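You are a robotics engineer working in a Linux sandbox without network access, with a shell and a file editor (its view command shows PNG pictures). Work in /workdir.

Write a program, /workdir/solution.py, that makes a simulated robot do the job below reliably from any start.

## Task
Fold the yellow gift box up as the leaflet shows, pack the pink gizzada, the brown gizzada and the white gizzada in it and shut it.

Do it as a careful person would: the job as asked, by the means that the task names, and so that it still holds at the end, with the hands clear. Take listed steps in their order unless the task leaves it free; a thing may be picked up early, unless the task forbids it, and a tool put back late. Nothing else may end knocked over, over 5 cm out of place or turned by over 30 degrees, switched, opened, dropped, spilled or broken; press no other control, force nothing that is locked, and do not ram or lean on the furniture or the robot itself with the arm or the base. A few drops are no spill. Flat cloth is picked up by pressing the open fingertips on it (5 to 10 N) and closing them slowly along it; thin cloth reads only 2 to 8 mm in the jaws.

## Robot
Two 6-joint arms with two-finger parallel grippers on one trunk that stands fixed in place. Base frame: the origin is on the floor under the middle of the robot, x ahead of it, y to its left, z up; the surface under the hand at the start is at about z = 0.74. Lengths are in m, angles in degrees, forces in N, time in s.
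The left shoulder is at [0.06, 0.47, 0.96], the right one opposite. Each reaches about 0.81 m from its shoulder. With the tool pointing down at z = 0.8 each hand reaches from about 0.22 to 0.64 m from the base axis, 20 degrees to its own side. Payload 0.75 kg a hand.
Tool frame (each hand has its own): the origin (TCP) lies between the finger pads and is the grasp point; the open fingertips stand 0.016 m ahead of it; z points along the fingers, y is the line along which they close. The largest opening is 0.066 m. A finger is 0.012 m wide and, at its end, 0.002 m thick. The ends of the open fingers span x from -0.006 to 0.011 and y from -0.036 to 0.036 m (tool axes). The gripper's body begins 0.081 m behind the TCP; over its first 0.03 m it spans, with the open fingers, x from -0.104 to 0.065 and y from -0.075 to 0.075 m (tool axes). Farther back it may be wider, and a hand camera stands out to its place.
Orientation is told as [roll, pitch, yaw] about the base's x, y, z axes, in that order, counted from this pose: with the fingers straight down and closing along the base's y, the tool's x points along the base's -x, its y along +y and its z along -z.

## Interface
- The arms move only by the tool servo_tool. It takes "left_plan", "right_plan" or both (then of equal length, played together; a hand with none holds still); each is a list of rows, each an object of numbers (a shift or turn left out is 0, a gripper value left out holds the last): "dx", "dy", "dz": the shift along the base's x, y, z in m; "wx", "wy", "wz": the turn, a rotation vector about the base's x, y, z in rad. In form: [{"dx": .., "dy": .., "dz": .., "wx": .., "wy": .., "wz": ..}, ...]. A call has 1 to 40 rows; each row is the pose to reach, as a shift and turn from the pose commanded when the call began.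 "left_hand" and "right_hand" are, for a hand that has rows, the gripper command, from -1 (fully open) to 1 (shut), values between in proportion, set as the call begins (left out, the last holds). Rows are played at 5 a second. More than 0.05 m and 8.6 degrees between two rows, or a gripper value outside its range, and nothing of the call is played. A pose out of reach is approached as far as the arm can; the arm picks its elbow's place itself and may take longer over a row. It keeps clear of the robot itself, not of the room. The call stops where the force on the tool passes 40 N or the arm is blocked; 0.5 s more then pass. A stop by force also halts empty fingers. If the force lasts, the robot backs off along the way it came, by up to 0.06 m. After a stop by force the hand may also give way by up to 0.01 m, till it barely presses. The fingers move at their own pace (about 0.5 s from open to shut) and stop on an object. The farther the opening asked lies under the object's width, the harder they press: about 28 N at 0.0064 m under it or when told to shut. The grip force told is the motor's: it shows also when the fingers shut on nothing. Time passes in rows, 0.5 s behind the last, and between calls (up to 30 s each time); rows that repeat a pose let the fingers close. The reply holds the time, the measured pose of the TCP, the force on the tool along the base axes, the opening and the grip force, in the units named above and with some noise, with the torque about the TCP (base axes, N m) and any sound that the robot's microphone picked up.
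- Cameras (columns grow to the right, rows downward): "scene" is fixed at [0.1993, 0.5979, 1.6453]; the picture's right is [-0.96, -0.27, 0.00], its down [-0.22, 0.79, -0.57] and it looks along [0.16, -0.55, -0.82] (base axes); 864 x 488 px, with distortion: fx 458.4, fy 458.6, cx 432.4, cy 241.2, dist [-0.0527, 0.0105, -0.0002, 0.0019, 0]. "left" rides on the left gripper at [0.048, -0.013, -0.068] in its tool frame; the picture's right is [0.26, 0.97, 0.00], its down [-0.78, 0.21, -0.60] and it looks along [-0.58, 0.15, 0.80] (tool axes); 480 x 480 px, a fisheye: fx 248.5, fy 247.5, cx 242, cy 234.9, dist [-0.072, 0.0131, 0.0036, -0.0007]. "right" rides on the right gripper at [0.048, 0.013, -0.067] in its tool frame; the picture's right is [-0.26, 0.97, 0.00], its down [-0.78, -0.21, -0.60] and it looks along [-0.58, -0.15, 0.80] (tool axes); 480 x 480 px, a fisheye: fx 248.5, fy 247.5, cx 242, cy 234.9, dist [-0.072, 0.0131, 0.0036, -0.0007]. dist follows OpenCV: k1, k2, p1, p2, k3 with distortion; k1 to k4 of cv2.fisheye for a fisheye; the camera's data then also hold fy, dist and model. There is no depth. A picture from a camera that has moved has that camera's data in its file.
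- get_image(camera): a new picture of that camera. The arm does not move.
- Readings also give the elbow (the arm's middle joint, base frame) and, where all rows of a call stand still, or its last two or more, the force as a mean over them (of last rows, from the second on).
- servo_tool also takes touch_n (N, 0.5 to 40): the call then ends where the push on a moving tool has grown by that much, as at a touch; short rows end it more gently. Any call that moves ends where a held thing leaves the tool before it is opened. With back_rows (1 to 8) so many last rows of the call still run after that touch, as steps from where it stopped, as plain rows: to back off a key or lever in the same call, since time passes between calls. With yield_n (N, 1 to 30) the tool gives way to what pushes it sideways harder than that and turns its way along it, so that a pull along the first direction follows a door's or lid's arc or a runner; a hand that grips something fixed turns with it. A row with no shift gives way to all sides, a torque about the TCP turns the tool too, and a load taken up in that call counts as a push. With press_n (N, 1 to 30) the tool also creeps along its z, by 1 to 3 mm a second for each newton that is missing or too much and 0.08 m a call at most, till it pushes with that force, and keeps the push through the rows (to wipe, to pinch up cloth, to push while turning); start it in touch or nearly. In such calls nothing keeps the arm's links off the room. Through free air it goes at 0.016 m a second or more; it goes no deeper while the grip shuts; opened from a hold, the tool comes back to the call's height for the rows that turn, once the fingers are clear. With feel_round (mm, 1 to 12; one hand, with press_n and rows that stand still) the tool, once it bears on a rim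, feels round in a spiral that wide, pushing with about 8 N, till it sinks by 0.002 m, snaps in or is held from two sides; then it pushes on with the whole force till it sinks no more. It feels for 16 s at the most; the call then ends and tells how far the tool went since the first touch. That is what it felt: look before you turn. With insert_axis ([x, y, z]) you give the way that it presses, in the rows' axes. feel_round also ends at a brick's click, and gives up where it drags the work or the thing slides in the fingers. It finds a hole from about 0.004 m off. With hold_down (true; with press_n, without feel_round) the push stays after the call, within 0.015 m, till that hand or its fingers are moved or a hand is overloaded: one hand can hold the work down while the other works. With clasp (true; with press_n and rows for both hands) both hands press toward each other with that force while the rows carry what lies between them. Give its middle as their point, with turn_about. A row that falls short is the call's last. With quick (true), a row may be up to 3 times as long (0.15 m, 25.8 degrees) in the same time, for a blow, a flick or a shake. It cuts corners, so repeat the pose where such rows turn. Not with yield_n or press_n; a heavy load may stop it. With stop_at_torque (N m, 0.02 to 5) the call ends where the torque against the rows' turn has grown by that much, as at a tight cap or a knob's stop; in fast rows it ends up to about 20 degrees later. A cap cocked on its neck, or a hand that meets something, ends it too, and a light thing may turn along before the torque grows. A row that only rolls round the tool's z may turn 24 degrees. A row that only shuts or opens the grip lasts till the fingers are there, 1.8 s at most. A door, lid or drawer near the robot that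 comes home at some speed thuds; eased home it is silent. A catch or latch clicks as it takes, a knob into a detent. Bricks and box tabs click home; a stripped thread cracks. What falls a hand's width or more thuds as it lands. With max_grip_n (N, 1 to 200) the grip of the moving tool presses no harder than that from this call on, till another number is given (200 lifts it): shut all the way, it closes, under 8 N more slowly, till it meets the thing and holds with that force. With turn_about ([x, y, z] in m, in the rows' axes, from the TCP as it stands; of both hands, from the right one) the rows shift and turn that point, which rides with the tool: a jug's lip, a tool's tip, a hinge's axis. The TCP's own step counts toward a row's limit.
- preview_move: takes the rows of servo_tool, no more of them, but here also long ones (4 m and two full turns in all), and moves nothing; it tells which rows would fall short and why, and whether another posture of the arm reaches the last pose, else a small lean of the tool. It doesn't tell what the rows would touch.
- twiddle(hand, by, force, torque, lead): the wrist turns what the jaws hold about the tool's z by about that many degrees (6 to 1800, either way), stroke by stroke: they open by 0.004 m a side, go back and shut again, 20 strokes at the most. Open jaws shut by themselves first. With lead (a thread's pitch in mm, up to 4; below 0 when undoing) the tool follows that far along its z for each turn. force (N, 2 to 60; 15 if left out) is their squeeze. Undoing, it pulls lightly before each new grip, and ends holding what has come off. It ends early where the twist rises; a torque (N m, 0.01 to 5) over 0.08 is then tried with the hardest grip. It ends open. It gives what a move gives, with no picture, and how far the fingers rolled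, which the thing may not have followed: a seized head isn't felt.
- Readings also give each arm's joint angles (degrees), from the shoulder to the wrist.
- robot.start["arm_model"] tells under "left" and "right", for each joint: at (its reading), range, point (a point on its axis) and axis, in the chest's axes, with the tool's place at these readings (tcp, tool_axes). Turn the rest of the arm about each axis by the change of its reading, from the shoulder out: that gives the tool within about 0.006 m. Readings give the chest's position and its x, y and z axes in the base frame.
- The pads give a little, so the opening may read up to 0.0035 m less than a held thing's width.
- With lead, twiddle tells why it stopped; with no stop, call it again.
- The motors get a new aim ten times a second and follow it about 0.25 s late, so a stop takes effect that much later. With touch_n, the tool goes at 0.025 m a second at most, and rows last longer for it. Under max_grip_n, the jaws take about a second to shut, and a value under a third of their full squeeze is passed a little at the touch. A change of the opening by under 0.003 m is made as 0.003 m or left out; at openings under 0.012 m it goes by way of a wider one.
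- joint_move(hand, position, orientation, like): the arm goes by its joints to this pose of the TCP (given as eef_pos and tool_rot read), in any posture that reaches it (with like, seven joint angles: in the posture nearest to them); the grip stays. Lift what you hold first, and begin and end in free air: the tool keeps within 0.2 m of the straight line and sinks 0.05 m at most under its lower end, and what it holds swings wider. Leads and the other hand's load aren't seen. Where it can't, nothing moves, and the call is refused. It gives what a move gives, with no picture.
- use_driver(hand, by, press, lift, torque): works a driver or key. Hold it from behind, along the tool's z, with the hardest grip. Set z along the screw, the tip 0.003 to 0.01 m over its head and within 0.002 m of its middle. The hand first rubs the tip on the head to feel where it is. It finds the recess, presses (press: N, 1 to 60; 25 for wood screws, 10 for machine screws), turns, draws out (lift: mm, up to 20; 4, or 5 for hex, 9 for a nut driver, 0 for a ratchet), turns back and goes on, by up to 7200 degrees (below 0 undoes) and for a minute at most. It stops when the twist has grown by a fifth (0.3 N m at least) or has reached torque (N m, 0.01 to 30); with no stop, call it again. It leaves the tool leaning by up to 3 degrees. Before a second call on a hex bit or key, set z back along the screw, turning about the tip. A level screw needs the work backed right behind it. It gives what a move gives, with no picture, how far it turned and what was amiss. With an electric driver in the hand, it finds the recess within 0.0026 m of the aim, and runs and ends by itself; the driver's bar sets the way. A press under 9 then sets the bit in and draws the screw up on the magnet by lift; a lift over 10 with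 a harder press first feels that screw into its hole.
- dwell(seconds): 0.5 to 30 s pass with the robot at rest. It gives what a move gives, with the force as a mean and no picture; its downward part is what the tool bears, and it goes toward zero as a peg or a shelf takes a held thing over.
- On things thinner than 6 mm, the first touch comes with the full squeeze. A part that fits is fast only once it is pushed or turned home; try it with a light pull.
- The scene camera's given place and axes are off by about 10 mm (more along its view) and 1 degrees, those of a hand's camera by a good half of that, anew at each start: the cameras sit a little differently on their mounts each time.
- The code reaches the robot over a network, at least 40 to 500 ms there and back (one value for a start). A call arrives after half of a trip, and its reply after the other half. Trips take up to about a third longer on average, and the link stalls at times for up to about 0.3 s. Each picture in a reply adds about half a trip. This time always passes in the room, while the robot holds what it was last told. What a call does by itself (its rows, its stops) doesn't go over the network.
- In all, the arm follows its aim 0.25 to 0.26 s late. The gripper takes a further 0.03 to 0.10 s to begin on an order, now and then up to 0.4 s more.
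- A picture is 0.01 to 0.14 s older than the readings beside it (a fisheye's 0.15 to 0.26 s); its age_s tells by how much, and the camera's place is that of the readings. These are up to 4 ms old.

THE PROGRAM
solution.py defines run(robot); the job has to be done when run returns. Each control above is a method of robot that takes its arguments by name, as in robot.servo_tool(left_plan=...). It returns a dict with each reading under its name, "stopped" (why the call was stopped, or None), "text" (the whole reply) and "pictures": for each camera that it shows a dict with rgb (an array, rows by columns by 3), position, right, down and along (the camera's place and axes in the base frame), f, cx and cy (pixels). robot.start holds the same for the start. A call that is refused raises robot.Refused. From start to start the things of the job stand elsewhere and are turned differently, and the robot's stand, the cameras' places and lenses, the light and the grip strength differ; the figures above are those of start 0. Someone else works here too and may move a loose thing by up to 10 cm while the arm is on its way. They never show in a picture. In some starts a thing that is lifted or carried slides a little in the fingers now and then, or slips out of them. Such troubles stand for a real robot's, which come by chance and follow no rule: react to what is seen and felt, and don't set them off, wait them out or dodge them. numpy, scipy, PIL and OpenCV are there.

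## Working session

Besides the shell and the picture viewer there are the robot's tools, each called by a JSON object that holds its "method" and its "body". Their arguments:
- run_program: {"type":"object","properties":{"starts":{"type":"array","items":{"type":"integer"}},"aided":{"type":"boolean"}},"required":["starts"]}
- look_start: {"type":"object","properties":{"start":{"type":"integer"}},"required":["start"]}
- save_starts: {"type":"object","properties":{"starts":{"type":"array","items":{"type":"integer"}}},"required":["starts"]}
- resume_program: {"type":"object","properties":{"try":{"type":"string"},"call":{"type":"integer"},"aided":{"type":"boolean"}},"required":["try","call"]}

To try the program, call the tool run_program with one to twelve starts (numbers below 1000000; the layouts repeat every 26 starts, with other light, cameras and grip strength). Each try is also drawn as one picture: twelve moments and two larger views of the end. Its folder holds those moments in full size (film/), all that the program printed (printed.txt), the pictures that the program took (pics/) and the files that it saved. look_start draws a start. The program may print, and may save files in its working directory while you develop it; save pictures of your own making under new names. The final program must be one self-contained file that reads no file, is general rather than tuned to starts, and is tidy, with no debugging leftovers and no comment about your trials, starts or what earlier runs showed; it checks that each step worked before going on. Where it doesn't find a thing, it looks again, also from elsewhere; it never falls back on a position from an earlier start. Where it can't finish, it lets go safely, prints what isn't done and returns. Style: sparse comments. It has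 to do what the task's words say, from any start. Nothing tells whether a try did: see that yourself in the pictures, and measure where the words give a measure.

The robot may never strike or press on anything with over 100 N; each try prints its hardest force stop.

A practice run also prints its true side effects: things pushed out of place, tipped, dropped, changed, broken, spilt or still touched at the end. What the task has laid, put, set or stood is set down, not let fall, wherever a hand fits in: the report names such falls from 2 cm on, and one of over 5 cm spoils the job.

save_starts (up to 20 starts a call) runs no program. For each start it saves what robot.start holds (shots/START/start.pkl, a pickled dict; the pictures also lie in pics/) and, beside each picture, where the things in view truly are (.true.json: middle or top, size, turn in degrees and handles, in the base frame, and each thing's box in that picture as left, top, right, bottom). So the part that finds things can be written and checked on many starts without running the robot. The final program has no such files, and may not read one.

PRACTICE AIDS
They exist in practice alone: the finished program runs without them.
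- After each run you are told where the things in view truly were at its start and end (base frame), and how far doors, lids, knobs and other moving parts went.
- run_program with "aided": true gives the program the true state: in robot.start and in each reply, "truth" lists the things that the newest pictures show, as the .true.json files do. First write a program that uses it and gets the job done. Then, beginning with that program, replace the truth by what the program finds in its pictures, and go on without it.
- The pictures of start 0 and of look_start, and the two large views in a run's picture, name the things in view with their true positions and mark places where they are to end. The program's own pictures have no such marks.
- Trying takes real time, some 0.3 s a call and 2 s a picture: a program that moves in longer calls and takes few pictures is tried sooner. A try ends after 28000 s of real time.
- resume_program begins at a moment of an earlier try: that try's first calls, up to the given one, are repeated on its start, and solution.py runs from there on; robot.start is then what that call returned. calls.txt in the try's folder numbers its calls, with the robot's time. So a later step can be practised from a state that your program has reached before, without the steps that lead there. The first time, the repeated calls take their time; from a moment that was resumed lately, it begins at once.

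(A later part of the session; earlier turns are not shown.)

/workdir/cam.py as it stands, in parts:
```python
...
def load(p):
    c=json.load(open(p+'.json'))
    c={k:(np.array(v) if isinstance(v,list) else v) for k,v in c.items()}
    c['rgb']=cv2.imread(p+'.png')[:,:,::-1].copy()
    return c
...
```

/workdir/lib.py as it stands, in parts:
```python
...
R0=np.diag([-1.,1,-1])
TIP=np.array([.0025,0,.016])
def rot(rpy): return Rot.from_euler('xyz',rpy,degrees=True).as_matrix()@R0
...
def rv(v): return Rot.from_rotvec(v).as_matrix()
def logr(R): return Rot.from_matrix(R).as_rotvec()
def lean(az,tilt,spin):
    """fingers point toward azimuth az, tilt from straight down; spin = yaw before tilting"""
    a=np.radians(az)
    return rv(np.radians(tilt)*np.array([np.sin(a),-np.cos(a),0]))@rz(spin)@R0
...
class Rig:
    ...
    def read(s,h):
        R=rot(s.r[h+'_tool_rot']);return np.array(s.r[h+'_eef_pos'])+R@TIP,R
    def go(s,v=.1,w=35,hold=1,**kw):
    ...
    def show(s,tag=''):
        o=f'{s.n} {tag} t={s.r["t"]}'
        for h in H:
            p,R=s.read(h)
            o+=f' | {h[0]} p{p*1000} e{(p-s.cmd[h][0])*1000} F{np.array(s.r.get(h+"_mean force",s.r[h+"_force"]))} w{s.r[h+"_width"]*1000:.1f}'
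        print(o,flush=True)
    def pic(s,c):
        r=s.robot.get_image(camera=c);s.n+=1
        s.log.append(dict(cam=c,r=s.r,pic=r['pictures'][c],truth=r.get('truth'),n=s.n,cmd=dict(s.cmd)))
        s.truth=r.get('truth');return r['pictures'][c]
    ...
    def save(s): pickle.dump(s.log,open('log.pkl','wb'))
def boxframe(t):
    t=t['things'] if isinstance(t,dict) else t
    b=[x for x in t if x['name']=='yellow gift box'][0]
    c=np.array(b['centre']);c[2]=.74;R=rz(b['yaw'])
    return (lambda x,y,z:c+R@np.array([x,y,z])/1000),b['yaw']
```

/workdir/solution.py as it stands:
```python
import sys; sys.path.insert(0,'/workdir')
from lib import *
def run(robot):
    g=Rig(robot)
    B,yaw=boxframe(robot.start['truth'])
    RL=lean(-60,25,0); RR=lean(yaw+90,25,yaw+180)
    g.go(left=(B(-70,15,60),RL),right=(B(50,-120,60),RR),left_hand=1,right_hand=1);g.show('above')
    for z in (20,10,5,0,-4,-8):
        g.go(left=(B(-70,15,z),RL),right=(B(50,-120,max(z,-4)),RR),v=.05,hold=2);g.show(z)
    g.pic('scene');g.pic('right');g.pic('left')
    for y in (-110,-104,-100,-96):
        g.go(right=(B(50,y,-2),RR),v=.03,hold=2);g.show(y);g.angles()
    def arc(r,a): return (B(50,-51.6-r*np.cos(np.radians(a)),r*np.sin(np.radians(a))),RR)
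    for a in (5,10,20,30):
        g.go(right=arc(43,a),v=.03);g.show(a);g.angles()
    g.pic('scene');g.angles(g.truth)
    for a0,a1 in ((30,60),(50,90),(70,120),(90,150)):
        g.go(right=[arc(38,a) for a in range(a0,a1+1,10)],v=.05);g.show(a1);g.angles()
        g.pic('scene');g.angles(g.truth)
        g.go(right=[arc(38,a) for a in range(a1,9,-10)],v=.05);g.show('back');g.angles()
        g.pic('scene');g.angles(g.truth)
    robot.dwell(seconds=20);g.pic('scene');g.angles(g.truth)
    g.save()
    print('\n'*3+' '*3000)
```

View /workdir/m.png

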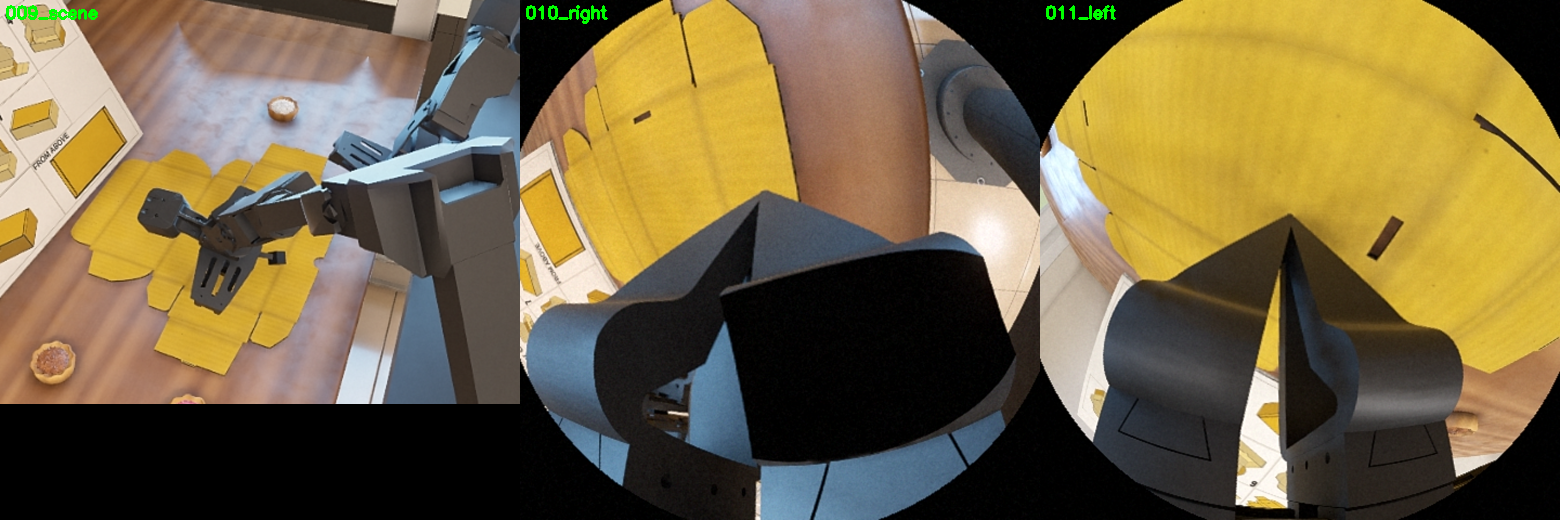

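```bash
cd /workdir; python3 -c "
from lib import *
for i in range(0,26,2):
    d=pickle.load(open(f'shots/{i}/start.pkl','rb'));o=f'{i} '
    for h in H:
        R=rot(d[h+'_tool_rot']);c=d['pictures'][h]
        o+=f\"{R.T@(c['position']-d[h+'_eef_pos'])*1000} {R.T@c['along']*100} {R.T@c['right']*100} {c['f']} {c['model']}| \"
    print(o)
"
python3 - <<'E'
s=open('solution.py').read()
s=s.replace("RR=lean(yaw+90,25,yaw+180)","RR=lean(yaw+90,15,yaw+90)")
s=s.replace("    g.pic('scene');g.pic('right');g.pic('left')\n","")
open('solution.py','w').write(s)
E
```

```text
0 [ 48.  -12.8 -67.6] [-57.7  15.3  80.2] [25.6 96.7  0. ] 248.5 fisheye| [ 47.5  12.  -65.8] [-57.8 -15.2  80.2] [-25.5  96.7  -0.1] 248.5 fisheye| 
2 [ 47.5 -12.4 -67.7] [-57.8  15.4  80.2] [25.6 96.7 -0.1] 248.5 fisheye| [ 48.7  13.3 -66.5] [-57.8 -15.3  80.2] [-25.7  96.6  -0.1] 248.5 fisheye| 
4 [ 46.9 -12.6 -67.8] [-57.7  15.3  80.2] [25.6 96.7  0. ] 248.5 fisheye| [ 48.4  13.4 -66.8] [-57.6 -15.3  80.3] [-25.5  96.7   0.1] 248.5 fisheye| 
6 [ 47.2 -12.8 -67.6] [-57.7  15.2  80.2] [25.6 96.7  0. ] 248.5 fisheye| [ 47.7  13.6 -66.7] [-57.6 -15.3  80.3] [-25.7  96.6  -0. ] 248.5 fisheye| 
8 [ 47.5 -12.9 -67.6] [-57.7  15.2  80.2] [25.6 96.7  0. ] 248.5 fisheye| [ 46.4  12.6 -66.9] [-57.7 -15.3  80.2] [-25.6  96.7   0. ] 248.5 fisheye| 
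10 [ 47.9 -13.2 -67.9] [-57.8  15.4  80.1] [25.7 96.6 -0.1] 248.5 fisheye| [ 46.5  12.3 -67.2] [-57.9 -15.2  80.1] [-25.5  96.7  -0.1] 248.5 fisheye| 
12 [ 47.2 -12.4 -67.6] [-57.7  15.3  80.2] [25.5 96.7  0. ] 248.5 fisheye| [ 48.5  12.9 -66.7] [-57.7 -15.2  80.2] [-25.7  96.7  -0.2] 248.5 fisheye| 
14 [ 47.3 -12.3 -67.5] [-57.7  15.2  80.3] [25.5 96.7  0. ] 248.5 fisheye| [ 48.5  12.3 -66.7] [-57.6 -15.4  80.3] [-25.6  96.7   0.1] 248.5 fisheye| 
16 [ 47.4 -13.  -67.5] [-57.8  15.3  80.2] [25.7 96.6  0. ] 248.5 fisheye| [ 46.9  13.4 -67. ] [-57.8 -15.2  80.2] [-25.5  96.7  -0.1] 248.5 fisheye| 
18 [ 47.2 -12.4 -67.6] [-57.6  15.2  80.3] [25.5 96.7  0.1] 248.5 fisheye| [ 48.3  13.2 -67. ] [-57.6 -15.5  80.2] [-25.7  96.7   0.2] 248.5 fisheye| 
20 [ 47.2 -12.6 -67.6] [-57.6  15.1  80.3] [25.4 96.7  0. ] 248.5 fisheye| [ 48.4  12.6 -67. ] [-57.6 -15.5  80.3] [-25.8  96.6   0.2] 248.5 fisheye| 
22 [ 48.  -13.2 -67.5] [-57.7  15.   80.3] [25.4 96.7  0.2] 248.5 fisheye| [ 45.8  12.3 -66.6] [-57.7 -15.7  80.2] [-25.9  96.6   0.3] 248.5 fisheye| 
24 [ 47.  -13.  -67.5] [-57.8  15.3  80.2] [25.6 96.7  0.1] 248.5 fisheye| [ 47.9  14.1 -66.6] [-57.7 -15.2  80.2] [-25.6  96.7  -0. ] 248.5 fisheye| 
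```

{"method": "run_program", "body": {"starts": [9], "aided": true}}

```text
start 9: the program ran to its end; ended at 64 s after 34 calls; force stops 0; side effects: gift box is still touched; picture: runs/005_start9/film.png
truly, at the start (base frame, m): yellow gift box middle [0.39, 0.009, 0.741], turned -93.0 degrees; pink gizzada middle [0.375, 0.29, 0.749], turned -70.0 degrees; yellow gift box inside top [0.394, 0.009, 0.743], turned -93.0 degrees; brown gizzada middle [0.549, 0.278, 0.749], turned -145.0 degrees; white gizzada middle [0.43, -0.284, 0.749], turned -139.0 degrees; yellow gift box right front ear middle [0.309, -0.114, 0.741], turned to -0.0 degrees (shut 90.0, open 0.0); yellow gift box right outer wall middle [0.383, -0.123, 0.741], turned to -0.0 degrees (shut 90.0, open 0.0); yellow gift box right wall top middle [0.382, -0.151, 0.741], turned to 0.0 degrees (shut 90.0, open 0.0); yellow gift box right inner wall middle [0.38, -0.177, 0.741], turned to 0.0 degrees (shut 90.0, open 0.0); yellow gift box right back ear middle [0.457, -0.122, 0.741], turned to 0.0 degrees (shut 90.0, open 0.0); yellow gift box front wall middle [0.315, 0.013, 0.741], turned to 0.0 degrees (shut 90.0, open 0.0); yellow gift box left inner wall middle [0.4, 0.195, 0.741], turned to 0.0 degrees (shut 90.0, open 0.0); yellow gift box left wall top middle [0.399, 0.169, 0.741], turned to 0.0 degrees (shut 90.0, open 0.0); yellow gift box left front ear middle [0.323, 0.14, 0.741], turned to -0.0 degrees (shut 90.0, open 0.0); yellow gift box left outer wall middle [0.397, 0.141, 0.741], turned to -0.0 degrees (shut 90.0, open 0.0); yellow gift box back wall middle [0.466, 0.005, 0.741], turned to -0.0 degrees (shut 90.0, open 0.0)
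truly, at the end (base frame, m): yellow gift box middle [0.395, 0.004, 0.741], turned -92.0 degrees; pink gizzada middle [0.375, 0.29, 0.749], turned -70.0 degrees; yellow gift box inside top [0.399, 0.004, 0.743], turned -92.0 degrees; brown gizzada middle [0.549, 0.278, 0.749], turned -145.0 degrees; white gizzada middle [0.43, -0.284, 0.749], turned -139.0 degrees; yellow gift box front wall middle [0.32, 0.008, 0.741], turned to 0.0 degrees (shut 90.0, open 0.0); yellow gift box left outer wall middle [0.401, 0.137, 0.742], turned to 0.0 degrees (shut 90.0, open 0.0); yellow gift box right front ear middle [0.316, -0.119, 0.742], turned to 0.0 degrees (shut 90.0, open 0.0); yellow gift box left back ear middle [0.474, 0.128, 0.742], turned to 0.0 degrees (shut 90.0, open 0.0); yellow gift box left wall top middle [0.402, 0.164, 0.742], turned to -0.0 degrees (shut 90.0, open 0.0); yellow gift box left front ear middle [0.326, 0.134, 0.742], turned to 0.0 degrees (shut 90.0, open 0.0); yellow gift box back wall middle [0.471, 0.001, 0.741], turned to 0.0 degrees (shut 90.0, open 0.0); yellow gift box left inner wall middle [0.403, 0.191, 0.742], turned to -0.0 degrees (shut 90.0, open 0.0); yellow gift box right outer wall middle [0.389, -0.128, 0.741], turned to -0.0 degrees (shut 90.0, open 0.0); yellow gift box right wall top middle [0.388, -0.155, 0.741], turned to -0.0 degrees (shut 90.0, open 0.0); yellow gift box left lid wing middle [0.55, 0.112, 0.742], turned to 0.0 degrees (shut 90.0, open 0.0)
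truly, parts that move: yellow gift box right front ear turns from 90 (shut) to 0 (open) degrees: -0 at the start, -0 to -0 on the way, 0 at the end; yellow gift box right outer wall turns from 90 (shut) to 0 (open) degrees: -0 at the start, -0 to -0 on the way, -0 at the end; yellow gift box right wall top turns from 90 (shut) to 0 (open) degrees: 0 at the start, 0 to 0 on the way, -0 at the end; yellow gift box right inner wall turns from 90 (shut) to 0 (open) degrees: 0 at the start, 0 to 0 on the way, 0 at the end; yellow gift box right back ear turns from 90 (shut) to 0 (open) degrees: 0 at the start, 0 to 0 on the way, 0 at the end; yellow gift box front wall turns from 90 (shut) to 0 (open) degrees: 0 at the start, 0 to 0 on the way, 0 at the end; yellow gift box left inner wall turns from 90 (shut) to 0 (open) degrees: 0 at the start, 0 to 0 on the way, -0 at the end; yellow gift box left wall top turns from 90 (shut) to 0 (open) degrees: 0 at the start, 0 to 0 on the way, -0 at the end
```

```bash
cd /workdir; cat runs/005*/printed.txt | grep -v '^ *$'
```

```text
1 above t=3.6 | l p[404.5  84.2 795.4] e[-4.1  6.1 -4.6] F[-5.4  6.1  2.9] w0.0 | r p[270.3 -35.6 805.2] e[ 2.8 -0.9  5.2] F[1.6 1.2 3.5] w0.0
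2 20 t=5.6 | l p[406.3  82.5 759.2] e[-2.4  4.4 -0.8] F[-2.7  3.2  3.4] w0.0 | r p[268.8 -37.1 766.3] e[ 1.3 -2.5  6.3] F[1.4 1.9 3. ] w0.0
3 10 t=7.0 | l p[406.5  82.1 749.9] e[-2.2  4.  -0.1] F[-1.7  1.5  3.5] w0.0 | r p[268.5 -37.3 756.1] e[ 1.  -2.7  6.1] F[0.7 0.8 2.7] w0.0
4 5 t=8.2 | l p[406.2  82.4 744.7] e[-2.4  4.3 -0.3] F[-2.   2.1  3.5] w0.0 | r p[268.3 -37.7 749.7] e[ 0.7 -3.   4.7] F[ 0.2 -0.1  2.8] w0.0
5 0 t=9.4 | l p[406.8  81.9 742.7] e[-1.8  3.8  2.7] F[-3.3  3.7  6. ] w0.0 | r p[267.9 -38.3 743.5] e[ 0.3 -3.7  3.5] F[-0.1 -2.9  3.1] w0.0
6 -4 t=10.6 | l p[407.4  80.8 742.4] e[-1.3  2.6  6.4] F[-6.9  7.3 12.1] w0.0 | r p[268.2 -37.9 741.7] e[ 0.6 -3.2  5.7] F[ 0.6 -0.2  3. ] w0.0
7 -8 t=11.8 | l p[408.5  79.8 742.4] e[-0.2  1.6 10.4] F[-7.3  7.8 14.9] w0.0 | r p[268.1 -38.  741.5] e[ 0.5 -3.3  5.5] F[ 0.6 -0.2  3.1] w0.0
8 -110 t=13.2 | l p[408.7  79.6 742.4] e[ 0.   1.4 10.4] F[-7.1  7.3 14.4] w0.0 | r p[269.5 -38.2 741.2] e[-8.  -3.1  3.2] F[-5.6 -8.9  3.9] w0.0
      box [0.392, 0.006, 0.741] -93.0 tilt 0 
9 -104 t=14.6 | l p[408.9  79.5 742.4] e[ 0.2  1.3 10.4] F[-6.6  6.8 14.2] w0.0 | r p[274.1 -37.3 741.2] e[-9.4 -1.9  3.2] F[-6.6 -9.1  5.2] w0.0
      box [0.393, 0.006, 0.741] -93.0 tilt 0 
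10 -100 t=15.8 | l p[409.   79.4 742.4] e[ 0.3  1.2 10.4] F[-6.4  6.7 13.9] w0.0 | r p[275.9 -37.  741.3] e[-11.6  -1.3   3.3] F[-7.3 -9.8  6. ] w0.0
      box [0.393, 0.006, 0.741] -93.0 tilt 0 
11 -96 t=16.9 | l p[409.2  79.2 742.1] e[ 0.5  1.  10.1] F[-6.4  6.6 13.4] w0.0 | r p[277.9 -36.5 741.2] e[-13.6  -0.5   3.2] F[-7.8 -7.7  5.8] w0.0
      box [0.393, 0.006, 0.741] -93.0 tilt 0 
12 5 t=17.9 | l p[409.9  78.7 742.4] e[ 1.3  0.6 10.4] F[-5.3  6.5 12.2] w0.0 | r p[284.2 -39.8 741.7] e[-8.8 -3.8 -2. ] F[-4.5 -6.8  1. ] w0.0
      box [0.394, 0.005, 0.741] -93.0 tilt 0 
13 10 t=18.9 | l p[410.1  78.6 742.4] e[ 1.5  0.5 10.4] F[-5.2  5.7 12.2] w0.0 | r p[286.  -42.1 742.2] e[-7.5 -6.1 -5.3] F[-2.7 -2.7 -1.6] w0.0
      box [0.394, 0.005, 0.741] -92.0 tilt 0 
14 20 t=20.1 | l p[410.1  78.5 742.4] e[ 1.5  0.4 10.4] F[-5.3  6.  12.3] w0.0 | r p[289.6 -45.9 743.7] e[ -5.9  -9.8 -11. ] F[-0.9 -1.3 -5.3] w0.0
      box [0.394, 0.005, 0.741] -92.0 tilt 0 
15 30 t=21.3 | l p[410.1  78.5 742.4] e[ 1.5  0.4 10.4] F[-5.7  6.1 12.5] w0.0 | r p[293.6 -45.  752.6] e[-5.1 -8.7 -8.9] F[-0.3  0.  -4.6] w0.0
      box [0.394, 0.005, 0.741] -92.0 tilt 0 
      box [0.394, 0.005, 0.741] -92.0 tilt 0 
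17 60 t=23.1 | l p[410.2  78.4 742.4] e[ 1.6  0.3 10.4] F[-4.6  5.6 11.7] w0.0 | r p[310.7 -45.2 763.1] e[-6.2 -8.  -9.8] F[-0.4  0.7 -5.1] w0.0
      box [0.395, 0.005, 0.741] -92.0 tilt 0 
      box [0.395, 0.005, 0.741] -92.0 tilt 0 
19 back t=25.2 | l p[410.2  78.4 742.4] e[ 1.6  0.3 10.4] F[-3.7  5.6 12.5] w0.0 | r p[301.3 -38.8 751.8] e[ 2.8 -2.5  5.2] F[1.7 0.8 3.3] w0.0
      box [0.395, 0.005, 0.741] -92.0 tilt 0 
      box [0.395, 0.005, 0.741] -92.0 tilt 0 
21 90 t=27.5 | l p[410.3  78.3 742.4] e[ 1.7  0.2 10.4] F[-5.2  5.3 12.9] w0.0 | r p[330.3 -44.9 772.3] e[-5.5 -6.6 -5.7] F[-4.1 -5.6 -1.1] w0.0
      box [0.395, 0.005, 0.741] -92.0 tilt 0 
      box [0.395, 0.005, 0.741] -92.0 tilt 0 
23 back t=30.3 | l p[410.4  78.2 742.4] e[ 1.8  0.1 10.4] F[-4.5  4.6 12. ] w0.0 | r p[300.2 -37.2 752.3] e[ 1.7 -0.9  5.7] F[2.2 1.7 3.3] w0.0
      box [0.395, 0.005, 0.741] -92.0 tilt 0 
      box [0.395, 0.005, 0.741] -92.0 tilt 0 
25 120 t=33.0 | l p[410.4  78.2 742.4] e[ 1.8  0.1 10.4] F[-3.7  5.1 11.7] w0.0 | r p[350.3 -46.4 773.4] e[-4.6 -7.2  0.5] F[-6.3 -9.7  1.5] w0.0
      box [0.395, 0.005, 0.741] -92.0 tilt 0 
      box [0.395, 0.005, 0.741] -92.0 tilt 0 
27 back t=36.4 | l p[410.3  78.1 742.2] e[ 1.7 -0.  10.2] F[-4.1  5.2 12.5] w0.0 | r p[300.6 -38.2 751.8] e[ 2.1 -2.   5.2] F[1.8 0.2 3.6] w0.0
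      box [0.395, 0.005, 0.741] -92.0 tilt 0 
      box [0.395, 0.005, 0.741] -92.0 tilt 0 
29 150 t=39.5 | l p[410.3  78.  742.2] e[ 1.7 -0.1 10.2] F[-3.3  5.9 11.4] w0.0 | r p[364.  -44.9 758.4] e[-4.8 -5.  -0.6] F[-6.8 -9.7  3. ] w0.0
      box [0.395, 0.005, 0.741] -92.0 tilt 0 
      box [0.395, 0.005, 0.741] -92.0 tilt 0 
31 back t=43.4 | l p[410.4  78.  742.2] e[ 1.8 -0.1 10.2] F[-4.   5.3 11.9] w0.0 | r p[300.3 -38.2 752.6] e[ 1.8 -1.9  6. ] F[2.2 1.7 2.7] w0.0
      box [0.395, 0.005, 0.741] -92.0 tilt 0 
      box [0.395, 0.005, 0.741] -92.0 tilt 0 
      box [0.395, 0.004, 0.741] -92.0 tilt 0 
```

```bash
cd /workdir; cat > kin.py <<'E'
from lib import *
SIDE={'left':1,'right':-1}
SH={h:np.array([.06,.47*SIDE[h],.96]) for h in H}
LU=np.hypot(.06,.3);AU=np.arctan2(.06,.3);LF=.3;LT=.1997
def ax(i,a):
    c,s=np.cos(a),np.sin(a)
    return np.array([[[1,0,0],[0,c,-s],[0,s,c]],[[c,0,s],[0,1,0],[-s,0,c]],[[c,-s,0],[s,c,0],[0,0,1]]][i])
RT=np.array([[0,0,1.],[0,1,0],[-1,0,0]])
def fk(h,q):
    """tip position, rotation, jacobian at the tip, joint points"""
    k=-SIDE[h];p=SH[h].copy();R=np.eye(3);A=[];P=[]
    for i,(a,sg,off,link) in enumerate(((2,k,0,(0,0,0)),(1,1,0,(.06,0,.3)),(1,1,-np.pi/2,(LF,0,0)),(0,k,0,(0,0,0)),(1,1,0,(0,0,0)),(0,k,0,(LT,0,0)))):
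        A.append(R[:,a]*sg);P.append(p);R=R@ax(a,sg*q[i]+off);p=p+R@link
    R=R@RT;p=p+R@TIP;A=np.array(A);P=np.array(P)
    return p,R,np.vstack([np.cross(A,p-P).T,A.T]),P
def ik(h,p,R):
    k=-SIDE[h];w=p-R@TIP-LT*R[:,2]-SH[h];az=np.arctan2(w[1],w[0]);r=np.hypot(w[0],w[1]);d=np.hypot(r,w[2])
    c=(LU**2+d*d-LF**2)/(2*LU*d)
    if abs(c)>1: return None
    u=np.pi/2-np.arctan2(w[2],r)-np.arccos(c)
    f=np.arctan2(-(w[2]-LU*np.cos(u)),r-LU*np.sin(u))
    M=(ax(2,az)@ax(1,f)).T@R@RT.T
    b=np.arccos(np.clip(M[0,0],-1,1));a=np.arctan2(M[1,0],-M[2,0]);c=np.arctan2(M[0,1],M[0,2])
    return np.array([k*az,u-AU,f-(u-AU)+np.pi/2,k*a,b,k*c])
def qread(r,h): return np.radians(np.delete(r[h+'_joint angles'],2))
LIM=np.radians([[-170,-100,4,-170,8,-170],[170,68.5,175,170,122,170]])
BODY=np.array([[x,y,z] for x,y,z in [(0,.075,-.097),(0,-.075,-.097),(0,.075,-.127),(0,-.075,-.127),(.065,0,-.085),(-.108,.021,-.11),(-.108,-.021,-.11),(-.1,0,-.14),(.03,.03,-.2),(-.03,.03,-.2),(.03,-.03,-.2),(-.03,-.03,-.2)]])
def ok(h,p,R):
    q=ik(h,p,R)
    if q is None or (q<LIM[0]).any() or (q>LIM[1]).any(): return False
    b=p+BODY@R.T
    return not ((b[:,0]<.185)&(b[:,2]<.88)).any() and b[:,2].min()>.75
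if __name__=='__main__':
    np.set_printoptions(precision=2)
    for i in range(4):
        d=pickle.load(open(f'shots/{i}/start.pkl','rb'))
        for h in H:
            q=qread(d,h);p,R,J,P=fk(h,q);Rr=rot(d[h+'_tool_rot'])
            print((p-R@TIP-d[h+'_eef_pos'])*1000,np.degrees(logr(R@Rr.T)),np.degrees(ik(h,p,R)-q))
E
python3 kin.py
cat > solution.py <<'E'
import sys; sys.path.insert(0,'/workdir')
from kin import *
def run(robot):
    g=Rig(robot);rng=np.random.default_rng(1);D=[]
    B,yaw=boxframe(robot.start['truth'])
    park={h:(np.array([.36,.36*SIDE[h],.98]),R0) for h in H}
    g.go(left=park['left'],right=park['right'],v=.15);g.pic('scene')
    for h in H:
        n=0
        while n<22:
            p=np.array([rng.uniform(.3,.52),SIDE[h]*rng.uniform(-.1,.2),rng.uniform(.79,.92)])
            R=lean(rng.uniform(-180,180),rng.uniform(0,45),rng.uniform(-130,130)-SIDE[h]*50)
            cam=p+R@np.array([.046,0,-.083]);look=R@np.array([-.35,0,.94]);hit=cam+look*(.74-cam[2])/look[2]
            if look[2]>-.6 or np.linalg.norm(hit-B(0,40,0))>.13: continue
            p0,Ra=g.cmd[h];w=logr(R@Ra.T)
            if not all(ok(h,p0+(p-p0)*t,rv(w*t)@Ra) for t in np.linspace(.05,1,20)): continue
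            if abs(ik(h,p,R)[5]-ik(h,p0,Ra)[5])>2.2 or ik(h,p,R)[4]<.4 or (p+BODY@R.T)[:,0].max()>.62: continue
            n+=1
            g.go(**{h:(p,R)},v=.15,w=40,hold=3);D.append((h,g.cmd[h],g.r));g.show()
            g.pic(h)
            if n%2:
                d=rng.normal(size=3)*.008
                g.go(**{h:(p+d,R)},v=.02,hold=2);D.append((h,g.cmd[h],g.r));g.pic(h)
        g.go(**{h:park[h]},v=.15)
    pickle.dump(D,open('id.pkl','wb'));g.save()
    print('\n'*3+' '*3000)
E
```

```text
[ 0.08 -0.03 -0.13] [0.05 0.07 0.  ] [ 0. -0. -0.  0.  0.  0.]
[ 0.06  0.38 -0.14] [ 0.04 -0.01  0.09] [ 0. -0.  0.  0. -0.  0.]
[ 0.   -0.13 -0.27] [-0.05  0.12  0.01] [ 0. -0.  0. -0. -0. -0.]
[0.14 0.63 0.17] [ 0.06  0.08 -0.01] [ 0.  0. -0. -0.  0.  0.]
[ 0.27 -0.16  0.2 ] [-0.01 -0.03  0.  ] [-0.  0. -0. -0.  0. -0.]
[ 0.56  0.39 -0.29] [-0.02 -0.03 -0.01] [ 0.  0. -0. -0.  0.  0.]
[ 0.05 -0.68 -0.37] [ 0.01  0.05 -0.09] [ 0. -0.  0.  0. -0.  0.]
[ 0.1   0.39 -0.2 ] [0.   0.05 0.09] [ 0.  0.  0.  0. -0.  0.]
```

{"method": "run_program", "body": {"starts": [9,22], "aided": true}}

```text
start 9: the program crashed; ended at 43 s after 30 calls; force stops 0; side effects: none; picture: runs/006_start9/film.png
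truly, at the start (base frame, m): yellow gift box middle [0.39, 0.009, 0.741], turned -93.0 degrees; pink gizzada middle [0.375, 0.29, 0.749], turned -70.0 degrees; yellow gift box inside top [0.394, 0.009, 0.743], turned -93.0 degrees; brown gizzada middle [0.549, 0.278, 0.749], turned -145.0 degrees; white gizzada middle [0.43, -0.284, 0.749], turned -139.0 degrees; yellow gift box right front ear middle [0.309, -0.114, 0.741], turned to -0.0 degrees (shut 90.0, open 0.0); yellow gift box right outer wall middle [0.383, -0.123, 0.741], turned to -0.0 degrees (shut 90.0, open 0.0); yellow gift box right wall top middle [0.382, -0.151, 0.741], turned to 0.0 degrees (shut 90.0, open 0.0); yellow gift box right inner wall middle [0.38, -0.177, 0.741], turned to 0.0 degrees (shut 90.0, open 0.0); yellow gift box right back ear middle [0.457, -0.122, 0.741], turned to 0.0 degrees (shut 90.0, open 0.0); yellow gift box front wall middle [0.315, 0.013, 0.741], turned to 0.0 degrees (shut 90.0, open 0.0); yellow gift box left inner wall middle [0.4, 0.195, 0.741], turned to 0.0 degrees (shut 90.0, open 0.0); yellow gift box left wall top middle [0.399, 0.169, 0.741], turned to 0.0 degrees (shut 90.0, open 0.0); yellow gift box left front ear middle [0.323, 0.14, 0.741], turned to -0.0 degrees (shut 90.0, open 0.0); yellow gift box left outer wall middle [0.397, 0.141, 0.741], turned to -0.0 degrees (shut 90.0, open 0.0); yellow gift box back wall middle [0.466, 0.005, 0.741], turned to -0.0 degrees (shut 90.0, open 0.0)
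truly, at the end (base frame, m): yellow gift box middle [0.39, 0.009, 0.741], turned -93.0 degrees; pink gizzada middle [0.375, 0.29, 0.749], turned -70.0 degrees; yellow gift box inside top [0.394, 0.009, 0.743], turned -93.0 degrees; brown gizzada middle [0.549, 0.278, 0.749], turned -145.0 degrees; white gizzada middle [0.43, -0.284, 0.749], turned -139.0 degrees; yellow gift box back wall middle [0.466, 0.005, 0.741], turned to -0.0 degrees (shut 90.0, open 0.0); yellow gift box lid middle [0.539, 0.001, 0.741], turned to -0.0 degrees (shut 90.0, open 0.0); yellow gift box left back ear middle [0.471, 0.132, 0.741], turned to 0.0 degrees (shut 90.0, open 0.0); yellow gift box left lid wing middle [0.547, 0.115, 0.741], turned to 0.0 degrees (shut 90.0, open 0.0); yellow gift box left outer wall middle [0.397, 0.141, 0.741], turned to -0.0 degrees (shut 90.0, open 0.0); yellow gift box front wall middle [0.315, 0.013, 0.741], turned to 0.0 degrees (shut 90.0, open 0.0); yellow gift box tuck flap middle [0.61, -0.003, 0.741], turned to 0.0 degrees (shut 90.0, open 0.0); yellow gift box right back ear middle [0.457, -0.122, 0.741], turned to 0.0 degrees (shut 90.0, open 0.0); yellow gift box left wall top middle [0.399, 0.169, 0.741], turned to 0.0 degrees (shut 90.0, open 0.0); yellow gift box right lid wing middle [0.534, -0.113, 0.741], turned to 0.0 degrees (shut 90.0, open 0.0); yellow gift box right outer wall middle [0.383, -0.123, 0.741], turned to -0.0 degrees (shut 90.0, open 0.0)
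truly, parts that move: yellow gift box right front ear turns from 90 (shut) to 0 (open) degrees: -0 at the start, -0 to -0 on the way, -0 at the end; yellow gift box right outer wall turns from 90 (shut) to 0 (open) degrees: -0 at the start, -0 to -0 on the way, -0 at the end; yellow gift box right wall top turns from 90 (shut) to 0 (open) degrees: 0 at the start, 0 to 0 on the way, 0 at the end; yellow gift box right inner wall turns from 90 (shut) to 0 (open) degrees: 0 at the start, 0 to 0 on the way, 0 at the end; yellow gift box right back ear turns from 90 (shut) to 0 (open) degrees: 0 at the start, 0 to 0 on the way, 0 at the end; yellow gift box front wall turns from 90 (shut) to 0 (open) degrees: 0 at the start, 0 to 0 on the way, 0 at the end; yellow gift box left inner wall turns from 90 (shut) to 0 (open) degrees: 0 at the start, 0 to 0 on the way, 0 at the end; yellow gift box left wall top turns from 90 (shut) to 0 (open) degrees: 0 at the start, 0 to 0 on the way, 0 at the end
3  t=5.9 | l p[368.2 141.4 828.3] e[-4.3  4.9 -1.1] F[-5.8  6.9  1. ] w66.0 | r p[ 361.1 -358.5  982.6] e[1.1 1.5 2.6] F[6.8 3.5 1.3] w66.0
7  t=11.0 | l p[406.4  56.5 884.1] e[-5.7  3.3 -3.8] F[-10.9   7.4   0.2] w66.0 | r p[ 360.6 -358.9  982.4] e[0.6 1.1 2.4] F[5.5 2.6 0.8] w66.0
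9  t=13.3 | l p[452.7 150.7 817.7] e[-5.6  0.  -8.9] F[ 9.9 -5.1 -3.8] w66.0 | r p[ 360.4 -359.   982.4] e[0.4 1.  2.4] F[4.7 2.8 0.7] w66.0
13  t=19.8 | l p[428.8 154.8 877.8] e[-0.3  2.9 -6.6] F[ 8.1 -5.9 -1.3] w66.0 | r p[ 360.2 -359.2  982.6] e[0.2 0.8 2.6] F[3.8 2.  0.4] w66.0
15  t=22.8 | l p[318.9 -30.5 820.8] e[-5.3  8.5 -6.1] F[-5.8 10.8  0.6] w66.0 | r p[ 360.2 -359.3  982.6] e[0.2 0.7 2.6] F[3.5 1.8 0.5] w66.0
19  t=27.8 | l p[408.8 -33.1 807. ] e[ 1.3  3.1 -0.2] F[ 1.5 -2.6  2.7] w66.0 | r p[ 360.1 -359.4  982.7] e[0.1 0.6 2.7] F[2.7 1.6 0.1] w66.0
21  t=32.8 | l p[366.6  19.7 902.9] e[-1.4  1.  -9.4] F[ 8.4 -7.8 -2.3] w66.0 | r p[ 360.  -359.5  982.8] e[-0.   0.5  2.8] F[ 2.6  1.1 -0.2] w66.0
25  t=39.4 | l p[385.6  52.4 794.8] e[1.7 1.3 2.6] F[ 1.2 -1.8  2.7] w66.0 | r p[ 359.9 -359.5  982.9] e[-0.1  0.5  2.9] F[ 1.9  1.2 -0.1] w66.0
27  t=42.1 | l p[461.7  36.3 813.1] e[-2.9  3.5 -4.1] F[-9.5 10.2  0.9] w66.0 | r p[ 359.9 -359.6  983. ] e[-0.1  0.4  3. ] F[ 1.7  1.1 -0.3] w66.0
  !! None ['left hand out of reach, approached as far as the arm can: row 2 (row 2: joint 2 at its end (1 is at the shoulder); short by 0.004 m and 0.0 degrees)']
Traceback (most recent call last):
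  File "solution.py", line 17, in run
    if abs(ik(h,p,R)[5]-ik(h,p0,Ra)[5])>2.2 or ik(h,p,R)[4]<.4 or (p+BODY@R.T)[:,0].max()>.62: continue
                        ~~~~~~~~~~~^^^
TypeError: 'NoneType' object is not subscriptable

start 22: the program ran to its end; ended at 194 s after 136 calls; force stops 0; side effects: none; picture: runs/006_start22/film.png
truly, at the start (base frame, m): yellow gift box middle [0.337, -0.035, 0.741], turned -88.0 degrees; pink gizzada middle [0.285, 0.345, 0.749], turned -114.0 degrees; yellow gift box inside top [0.341, -0.035, 0.743], turned -88.0 degrees; brown gizzada middle [0.434, 0.212, 0.749], turned -131.0 degrees; white gizzada middle [0.42, -0.29, 0.749], turned 139.0 degrees; yellow gift box right outer wall middle [0.341, -0.167, 0.741], turned to -0.0 degrees (shut 90.0, open 0.0); yellow gift box right front ear middle [0.267, -0.165, 0.741], turned to -0.0 degrees (shut 90.0, open 0.0); yellow gift box right wall top middle [0.342, -0.195, 0.741], turned to 0.0 degrees (shut 90.0, open 0.0); yellow gift box left inner wall middle [0.33, 0.151, 0.741], turned to 0.0 degrees (shut 90.0, open 0.0); yellow gift box right inner wall middle [0.343, -0.221, 0.741], turned to 0.0 degrees (shut 90.0, open 0.0); yellow gift box left wall top middle [0.331, 0.125, 0.741], turned to 0.0 degrees (shut 90.0, open 0.0); yellow gift box right back ear middle [0.415, -0.159, 0.741], turned to 0.0 degrees (shut 90.0, open 0.0); yellow gift box front wall middle [0.261, -0.038, 0.741], turned to 0.0 degrees (shut 90.0, open 0.0); yellow gift box left back ear middle [0.406, 0.095, 0.741], turned to 0.0 degrees (shut 90.0, open 0.0); yellow gift box left outer wall middle [0.332, 0.098, 0.741], turned to -0.0 degrees (shut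 90.0, open 0.0); yellow gift box back wall middle [0.412, -0.032, 0.741], turned to -0.0 degrees (shut 90.0, open 0.0)
truly, at the end (base frame, m): yellow gift box middle [0.337, -0.035, 0.741], turned -88.0 degrees; pink gizzada middle [0.285, 0.345, 0.749], turned -114.0 degrees; yellow gift box inside top [0.341, -0.035, 0.743], turned -88.0 degrees; brown gizzada middle [0.434, 0.212, 0.749], turned -131.0 degrees; white gizzada middle [0.42, -0.29, 0.749], turned 139.0 degrees; yellow gift box right inner wall middle [0.343, -0.221, 0.741], turned to 0.0 degrees (shut 90.0, open 0.0); yellow gift box right wall top middle [0.342, -0.195, 0.741], turned to 0.0 degrees (shut 90.0, open 0.0); yellow gift box right outer wall middle [0.341, -0.167, 0.741], turned to -0.0 degrees (shut 90.0, open 0.0); yellow gift box right back ear middle [0.415, -0.159, 0.741], turned to 0.0 degrees (shut 90.0, open 0.0); yellow gift box left inner wall middle [0.33, 0.151, 0.741], turned to 0.0 degrees (shut 90.0, open 0.0); yellow gift box right front ear middle [0.267, -0.165, 0.741], turned to -0.0 degrees (shut 90.0, open 0.0); yellow gift box left wall top middle [0.331, 0.125, 0.741], turned to 0.0 degrees (shut 90.0, open 0.0); yellow gift box right lid wing middle [0.491, -0.143, 0.741], turned to 0.0 degrees (shut 90.0, open 0.0); yellow gift box left outer wall middle [0.332, 0.098, 0.741], turned to -0.0 degrees (shut 90.0, open 0.0); yellow gift box left back ear middle [0.406, 0.095, 0.741], turned to 0.0 degrees (shut 90.0, open 0.0); yellow gift box left front ear middle [0.258, 0.089, 0.741], turned to -0.0 degrees (shut 90.0, open 0.0)
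truly, parts that move: yellow gift box right outer wall turns from 90 (shut) to 0 (open) degrees: -0 at the start, -0 to -0 on the way, -0 at the end; yellow gift box right front ear turns from 90 (shut) to 0 (open) degrees: -0 at the start, -0 to -0 on the way, -0 at the end; yellow gift box right wall top turns from 90 (shut) to 0 (open) degrees: 0 at the start, 0 to 0 on the way, 0 at the end; yellow gift box left inner wall turns from 90 (shut) to 0 (open) degrees: 0 at the start, 0 to 0 on the way, 0 at the end; yellow gift box right inner wall turns from 90 (shut) to 0 (open) degrees: 0 at the start, 0 to 0 on the way, 0 at the end; yellow gift box left wall top turns from 90 (shut) to 0 (open) degrees: 0 at the start, 0 to 0 on the way, 0 at the end; yellow gift box right back ear turns from 90 (shut) to 0 (open) degrees: 0 at the start, 0 to 0 on the way, 0 at the end; yellow gift box front wall turns from 90 (shut) to 0 (open) degrees: 0 at the start, 0 to 0 on the way, 0 at the end
```

```bash
cd /workdir; ls runs; grep '!!' runs/00[67]*/printed.txt | cut -c1-250
```

```text
003_start9
004_start9
005_start9
006_start22
006_start9
runs/006_start22/printed.txt:  !! None ['right hand out of reach, approached as far as the arm can: row 17 (row 17: the arm is stretched; short by 0.007 m and 4.0 degrees)']
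runs/006_start9/printed.txt:  !! None ['left hand out of reach, approached as far as the arm can: row 2 (row 2: joint 2 at its end (1 is at the shoulder); short by 0.004 m and 0.0 degrees)']
```

```bash
cd /workdir; cat > an1.py <<'E'
from kin import *
np.set_printoptions(precision=2)
D=pickle.load(open('runs/006_start22/id.pkl','rb'))
for hh in H:
    X=[]
    for h,(p,R),r in D:
        if h!=hh: continue
        qc=ik(h,p,R)
        if qc is None: continue
        Rr=rot(r[h+'_tool_rot']);pr=np.array(r[h+'_eef_pos'])+Rr@TIP
        q=ik(h,pr,Rr);_,_,J,_=fk(h,q)
        F=np.array(r.get(h+'_mean force',r[h+'_force']));T=np.array(r[h+'_ft_torque'])+np.cross(-Rr@TIP,F)
        X.append(np.r_[np.degrees(q-qc),J.T@np.r_[F,T],np.degrees(q),np.degrees(q-qread(r,h))])
    X=np.array(X)
    print(hh,len(X),'q read diff',X[:,18:].std(0))
    for j in range(6):
        a=np.polyfit(np.radians(X[:,j]),X[:,6+j],1)
        print(j,'kp,bias',a,'res',(np.polyval(a,np.radians(X[:,j]))-X[:,6+j]).std().round(2),'e range',np.percentile(X[:,j],[0,10,50,90,100]),'tau',np.percentile(X[:,6+j],[0,10,50,90,100]))
    if hh=='left':
        for x,x0 in zip(X[1:16],X[:15]): print(x[:6],x[6:12],np.round(x[12:18]-x0[12:18]))
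E
python3 an1.py
```

```text
left 33 q read diff [0.03 0.05 0.1  0.04 0.08 0.05]
0 kp,bias [ 5.44 -0.02] res 0.55 e range [-0.74 -0.57 -0.26  0.13  0.65] tau [-1.63 -0.68 -0.05  0.57  1.43]
1 kp,bias [-18.82   0.52] res 0.78 e range [-0.83 -0.39  0.6   2.3   4.23] tau [-1.26 -1.22  0.32  1.33  1.61]
2 kp,bias [19.33  0.04] res 2.4 e range [-7.28 -2.17 -0.06  1.38  1.9 ] tau [-3.73 -3.01 -0.87  3.21  3.57]
3 kp,bias [1.6 0. ] res 0.13 e range [-2.18 -0.66  0.93  1.23  1.38] tau [-0.29 -0.15  0.02  0.15  0.25]
4 kp,bias [-7.54  0.02] res 2.05 e range [-1.34 -0.87  1.28  2.61  5.28] tau [-3.8  -2.43 -0.04  2.49  3.15]
5 kp,bias [0.59 0.01] res 0.08 e range [-1.28 -0.95 -0.37  1.04  1.79] tau [-0.15 -0.1   0.04  0.09  0.12]
[ 0.13 -0.06 -0.09 -2.11  1.48  1.6 ] [-0.34 -0.12  1.43 -0.17  1.15 -0.06] [ 3.  0. -0. -1. -0.  3.]
[ 0.26 -0.83  1.73 -0.32 -1.07  0.88] [ 1.43  0.32  2.53 -0.29  2.09  0.08] [ -24.    9.  -11.   31.   24. -107.]
[-0.52  0.5  -0.04  1.23  0.42 -0.37] [-0.02 -1.25 -2.18 -0.02 -1.4   0.08] [ 25.   8. -11. -43.   6. -40.]
[-0.7   0.58  0.91  1.14 -0.01 -0.45] [-0.14  1.43  1.47  0.07  0.6   0.09] [-0. -0. -0. -0.  1. -0.]
[-0.26  1.97 -1.28  0.9   2.43 -0.61] [-0.32  0.4  -2.63  0.06 -2.03  0.04] [-22. -16.  22.  16. -32. -81.]
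[-0.42  0.47 -0.71  1.23  2.25 -1.04] [-0.14  1.12  3.21  0.15  2.29 -0.  ] [ 11.  17. -17. -17.  15.   2.]
[-0.17  1.08 -1.6   1.24  2.55 -0.96] [ 0.14 -1.26 -1.74  0.02 -0.92  0.06] [-0.  0.  1. -0. -1.  0.]
[-0.04  0.63  0.71 -0.58 -0.9   0.53] [-1.63  0.85 -2.13  0.06 -1.9  -0.15] [ -9. -20.  26.  56. -10. 126.]
[-0.27 -0.48  1.27  0.39 -0.42  0.44] [ 0.43  1.34  3.46 -0.01  2.82  0.08] [  9.  20. -38. -40.  26. -17.]
[ 0.13 -0.05  1.32  0.43 -0.78  0.25] [-0.12 -1.17 -2.23  0.1  -1.6   0.05] [ 0.  0.  2.  0. -2. -1.]
[-0.15  1.58 -1.19 -0.69  2.44  1.08] [-0.7   0.62 -1.96  0.21 -1.59  0.03] [ -20.  -19.   38.   28.  -35. -123.]
[-0.45  0.19 -0.38  1.03  1.68 -0.91] [-0.12  0.52  2.47  0.08  1.86 -0.06] [ 30.  14. -22. -45.  35.  26.]
[-0.74  0.36 -0.5   0.98  1.83 -0.89] [-0.33  0.99  3.21  0.02  2.37 -0.12] [ 0.  1. -0.  0. -1.  1.]
[-0.45  0.72 -1.61  1.14  2.31 -0.59] [-0.06 -1.25 -0.87 -0.15 -0.04  0.08] [  8.   3.  -3. -17.   4. -14.]
[-0.08  1.38 -0.14  1.14  0.38 -1.28] [ 0.67  0.05 -2.65 -0.01 -2.43 -0.1 ] [-3. -7. -0. 14. -3. 86.]
right 33 q read diff [0.03 0.12 0.25 0.06 0.13 0.07]
0 kp,bias [-5.76 -0.1 ] res 0.65 e range [-4.38 -3.47 -2.65 -1.21  0.28] tau [-1.13 -0.64  0.16  0.98  1.4 ]
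1 kp,bias [4.11 0.24] res 0.83 e range [-6.   -3.68  0.4   4.15  9.26] tau [-1.59 -0.68  0.16  1.47  2.24]
2 kp,bias [-8.16 -0.37] res 2.47 e range [-15.9   -5.51   0.82  10.68  15.  ] tau [-3.94 -3.57 -2.15  2.89  3.91]
3 kp,bias [-0.45 -0.03] res 0.21 e range [-0.36  0.31  4.7   6.8   8.28] tau [-0.56 -0.35 -0.03  0.18  0.36]
4 kp,bias [ 8.36 -0.56] res 1.84 e range [-12.84 -10.33   0.92   7.42  13.37] tau [-4.21 -2.74 -1.54  2.09  3.6 ]
5 kp,bias [ 0.22 -0.02] res 0.08 e range [-1.56  0.91  5.55  9.51 10.05] tau [-0.15 -0.08  0.03  0.1   0.14]
```

```bash
cd /workdir; cat > an1.py <<'E'
from kin import *
from scipy.optimize import least_squares
np.set_printoptions(precision=2)
D=pickle.load(open('runs/006_start22/id.pkl','rb'))
st=pickle.load(open('shots/22/start.pkl','rb'))
h='left';D=[d for d in D if d[0]==h]
print(st['left_tool_rot'],st['left_eef_pos'],st['left_force'])
def table(x,mode):
    X=[]
    for _,(p,R),r in D:
        Rc=R@rv(x[3:6]);pc=p-R@TIP+x[:3]+Rc@TIP
        qc=ik(h,pc,Rc)
        Rr=rot(r[h+'_tool_rot']);pr=np.array(r[h+'_eef_pos'])+Rr@TIP
        q=ik(h,pr,Rr);_,_,J,P=fk(h,q)
        F=np.array(r.get(h+'_mean force',r[h+'_force']));T=np.array(r[h+'_ft_torque'])
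        pt=pr-Rr@TIP if mode==0 else P[3]
        X.append(np.r_[q-qc,[np.cross(J[3:,j],pt-P[j])@F+(J[3:,j]@T if mode==1 else 0) for j in range(3)],J[3:,3:].T@T,q])
    return np.array(X)
for mode in (0,1,2):
    def res(x):
        X=table(x,mode);return ((X[:,:6]-X[:,6:12]*x[6:12])*[1,1,1,.2,.2,.2]).ravel()
    s=least_squares(res,np.zeros(12));x=s.x
    print(mode,x[:3]*1000,np.degrees(x[3:6]),'kp',1/x[6:12],np.degrees(s.fun.reshape(-1,6).std(0)))
X=table(x,1)
for a,b in zip(X[1:22],X[:21]): print(np.degrees(a[:6]),a[6:12],np.round(np.degrees(a[12:18]-b[12:18]),1))
E
python3 an1.py
```

```text
[0.7, 0.9, -0.1] [0.3738, 0.187, 1.0211] [0.7, -0.6, -0.2]
0 [-0.3  -2.33 -3.35] [ 0.89 -0.55 -0.08] kp [ 601.13 -356.16  340.18    9.73   14.13   62.76] [0.24 0.76 0.68 0.09 0.12 0.12]
1 [-0.53 -2.33 -1.58] [ 0.89 -0.59 -0.04] kp [ 66.02 138.1   79.76  10.59  16.5   46.14] [0.16 0.37 0.64 0.08 0.11 0.11]
2 [-0.57 -2.33 -1.73] [ 0.9  -0.58 -0.04] kp [ 92.6  138.28  88.14  10.44  16.22  47.82] [0.19 0.37 0.65 0.08 0.11 0.11]
[-0.49 -0.35  0.09 -0.51  1.97 -0.02] [-0.39 -1.16  0.38  0.    0.11 -0.06] [ 2.7  0.3 -0.5 -1.3 -0.3  3.5]
[ 0.15 -0.44  0.49 -1.06  0.57  1.43] [ 0.12 -1.46  0.76 -0.05 -0.1   0.08] [ -23.6    9.4  -11.3   30.5   24.5 -106.9]
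[-0.32  0.24  0.2   0.22  0.8  -0.07] [-0.15  0.21 -0.72  0.05  0.07  0.08] [ 24.7   7.7 -10.7 -42.5   5.6 -39.6]
[-0.5   0.32  1.14  0.14  0.37 -0.18] [-0.07  0.71  0.75  0.02 -0.12  0.09] [-0.  -0.  -0.5 -0.1  1.1 -0.1]
[-0.27  1.15 -0.02  0.31  1.05 -0.33] [ 0.02  2.47 -0.56 -0.01  0.06  0.04] [-22.2 -16.1  21.9  15.8 -32.4 -80.8]
[-0.44 -0.74  1.4   0.58  0.43 -0.73] [ 0.1  -1.28  0.81  0.06 -0.12 -0.  ] [ 10.7  16.6 -16.7 -17.1  15.4   1.9]
[-0.2  -0.1   0.44  0.59  0.76 -0.64] [ 0.03 -0.22 -0.71  0.04  0.13  0.06] [-0.   0.1  0.8 -0.  -0.9  0. ]
[-0.36  0.83 -0.22 -1.54  0.75  1.27] [-0.23  2.26 -0.72 -0.15  0.11 -0.15] [ -8.6 -19.7  26.1  56.5  -9.9 126.1]
[-0.22 -0.14  0.19 -0.37  1.09  0.7 ] [-0.1  -1.54  0.58  0.07 -0.11  0.08] [  8.7  20.3 -38.4 -39.6  25.6 -17.4]
[ 0.18  0.25  0.32 -0.34  0.69  0.53] [ 0.18  0.49 -0.57 -0.05  0.09  0.05] [ 0.   0.1  2.4  0.1 -2.2 -0.9]
[-0.15  0.84 -0.23 -0.9   1.21  1.1 ] [ 0.04  1.89 -0.68  0.01 -0.12  0.03] [ -19.6  -19.2   37.9   27.6  -34.6 -122.7]
[-0.38 -0.96  1.44  0.31  0.22 -0.65] [ 0.12 -1.35  0.6   0.01 -0.02 -0.06] [ 30.1  14.1 -22.1 -45.5  35.3  25.6]
[-0.66 -0.79  1.33  0.25  0.37 -0.6 ] [-0.07 -1.22  1.    0.01  0.14 -0.12] [ 0.4  1.3 -0.1  0.  -0.8  0.9]
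[-0.46 -0.64  0.68  0.58  0.52 -0.17] [-0.18 -1.11 -0.72  0.08  0.1   0.08] [  8.    3.3  -3.3 -16.6   4.2 -13.9]
[ 0.12  1.21 -0.02  0.17  0.92 -0.96] [ 0.28  2.42 -0.28 -0.04 -0.03 -0.1 ] [-3.1 -7.1 -0.5 14.2 -2.5 86.3]
[ 0.07  0.43  0.76  0.17  0.62 -0.25] [ 0.16  0.85  0.92 -0.04 -0.13  0.08] [-0.7 -0.1 -2.7  0.   2.4 -0.4]
[ 0.19  0.8  -0.3  -0.58  1.61  0.16] [ 0.25  2.31 -0.66  0.03  0.1  -0.04] [-14.4 -17.9  27.2  16.8 -23.5  91.4]
[-0.29 -0.45  1.14 -0.06  0.37 -0.08] [-0.08 -1.15  0.74  0.09  0.1   0.07] [ 17.4  20.9 -27.9 -28.8  12.2 -46.7]
[-0.32 -0.21  1.   -0.11  0.14 -0.52] [-0.31 -0.4  -0.12  0.05 -0.11 -0.07] [ 1.1  0.1 -0.2 -0.1  0.4  0.6]
[-0.32 -0.97  1.87 -0.1   0.33  0.21] [-0.14 -1.35  0.27 -0.09  0.09  0.07] [-33.2  15.3 -24.8  44.4  11.9 -83.4]
[-0.27  1.31  0.38 -0.21  0.8  -0.13] [-0.18  2.8   0.37  0.02 -0.09 -0.08] [  9.3 -10.8  13.3  -7.7  -6.6  52.1]
```

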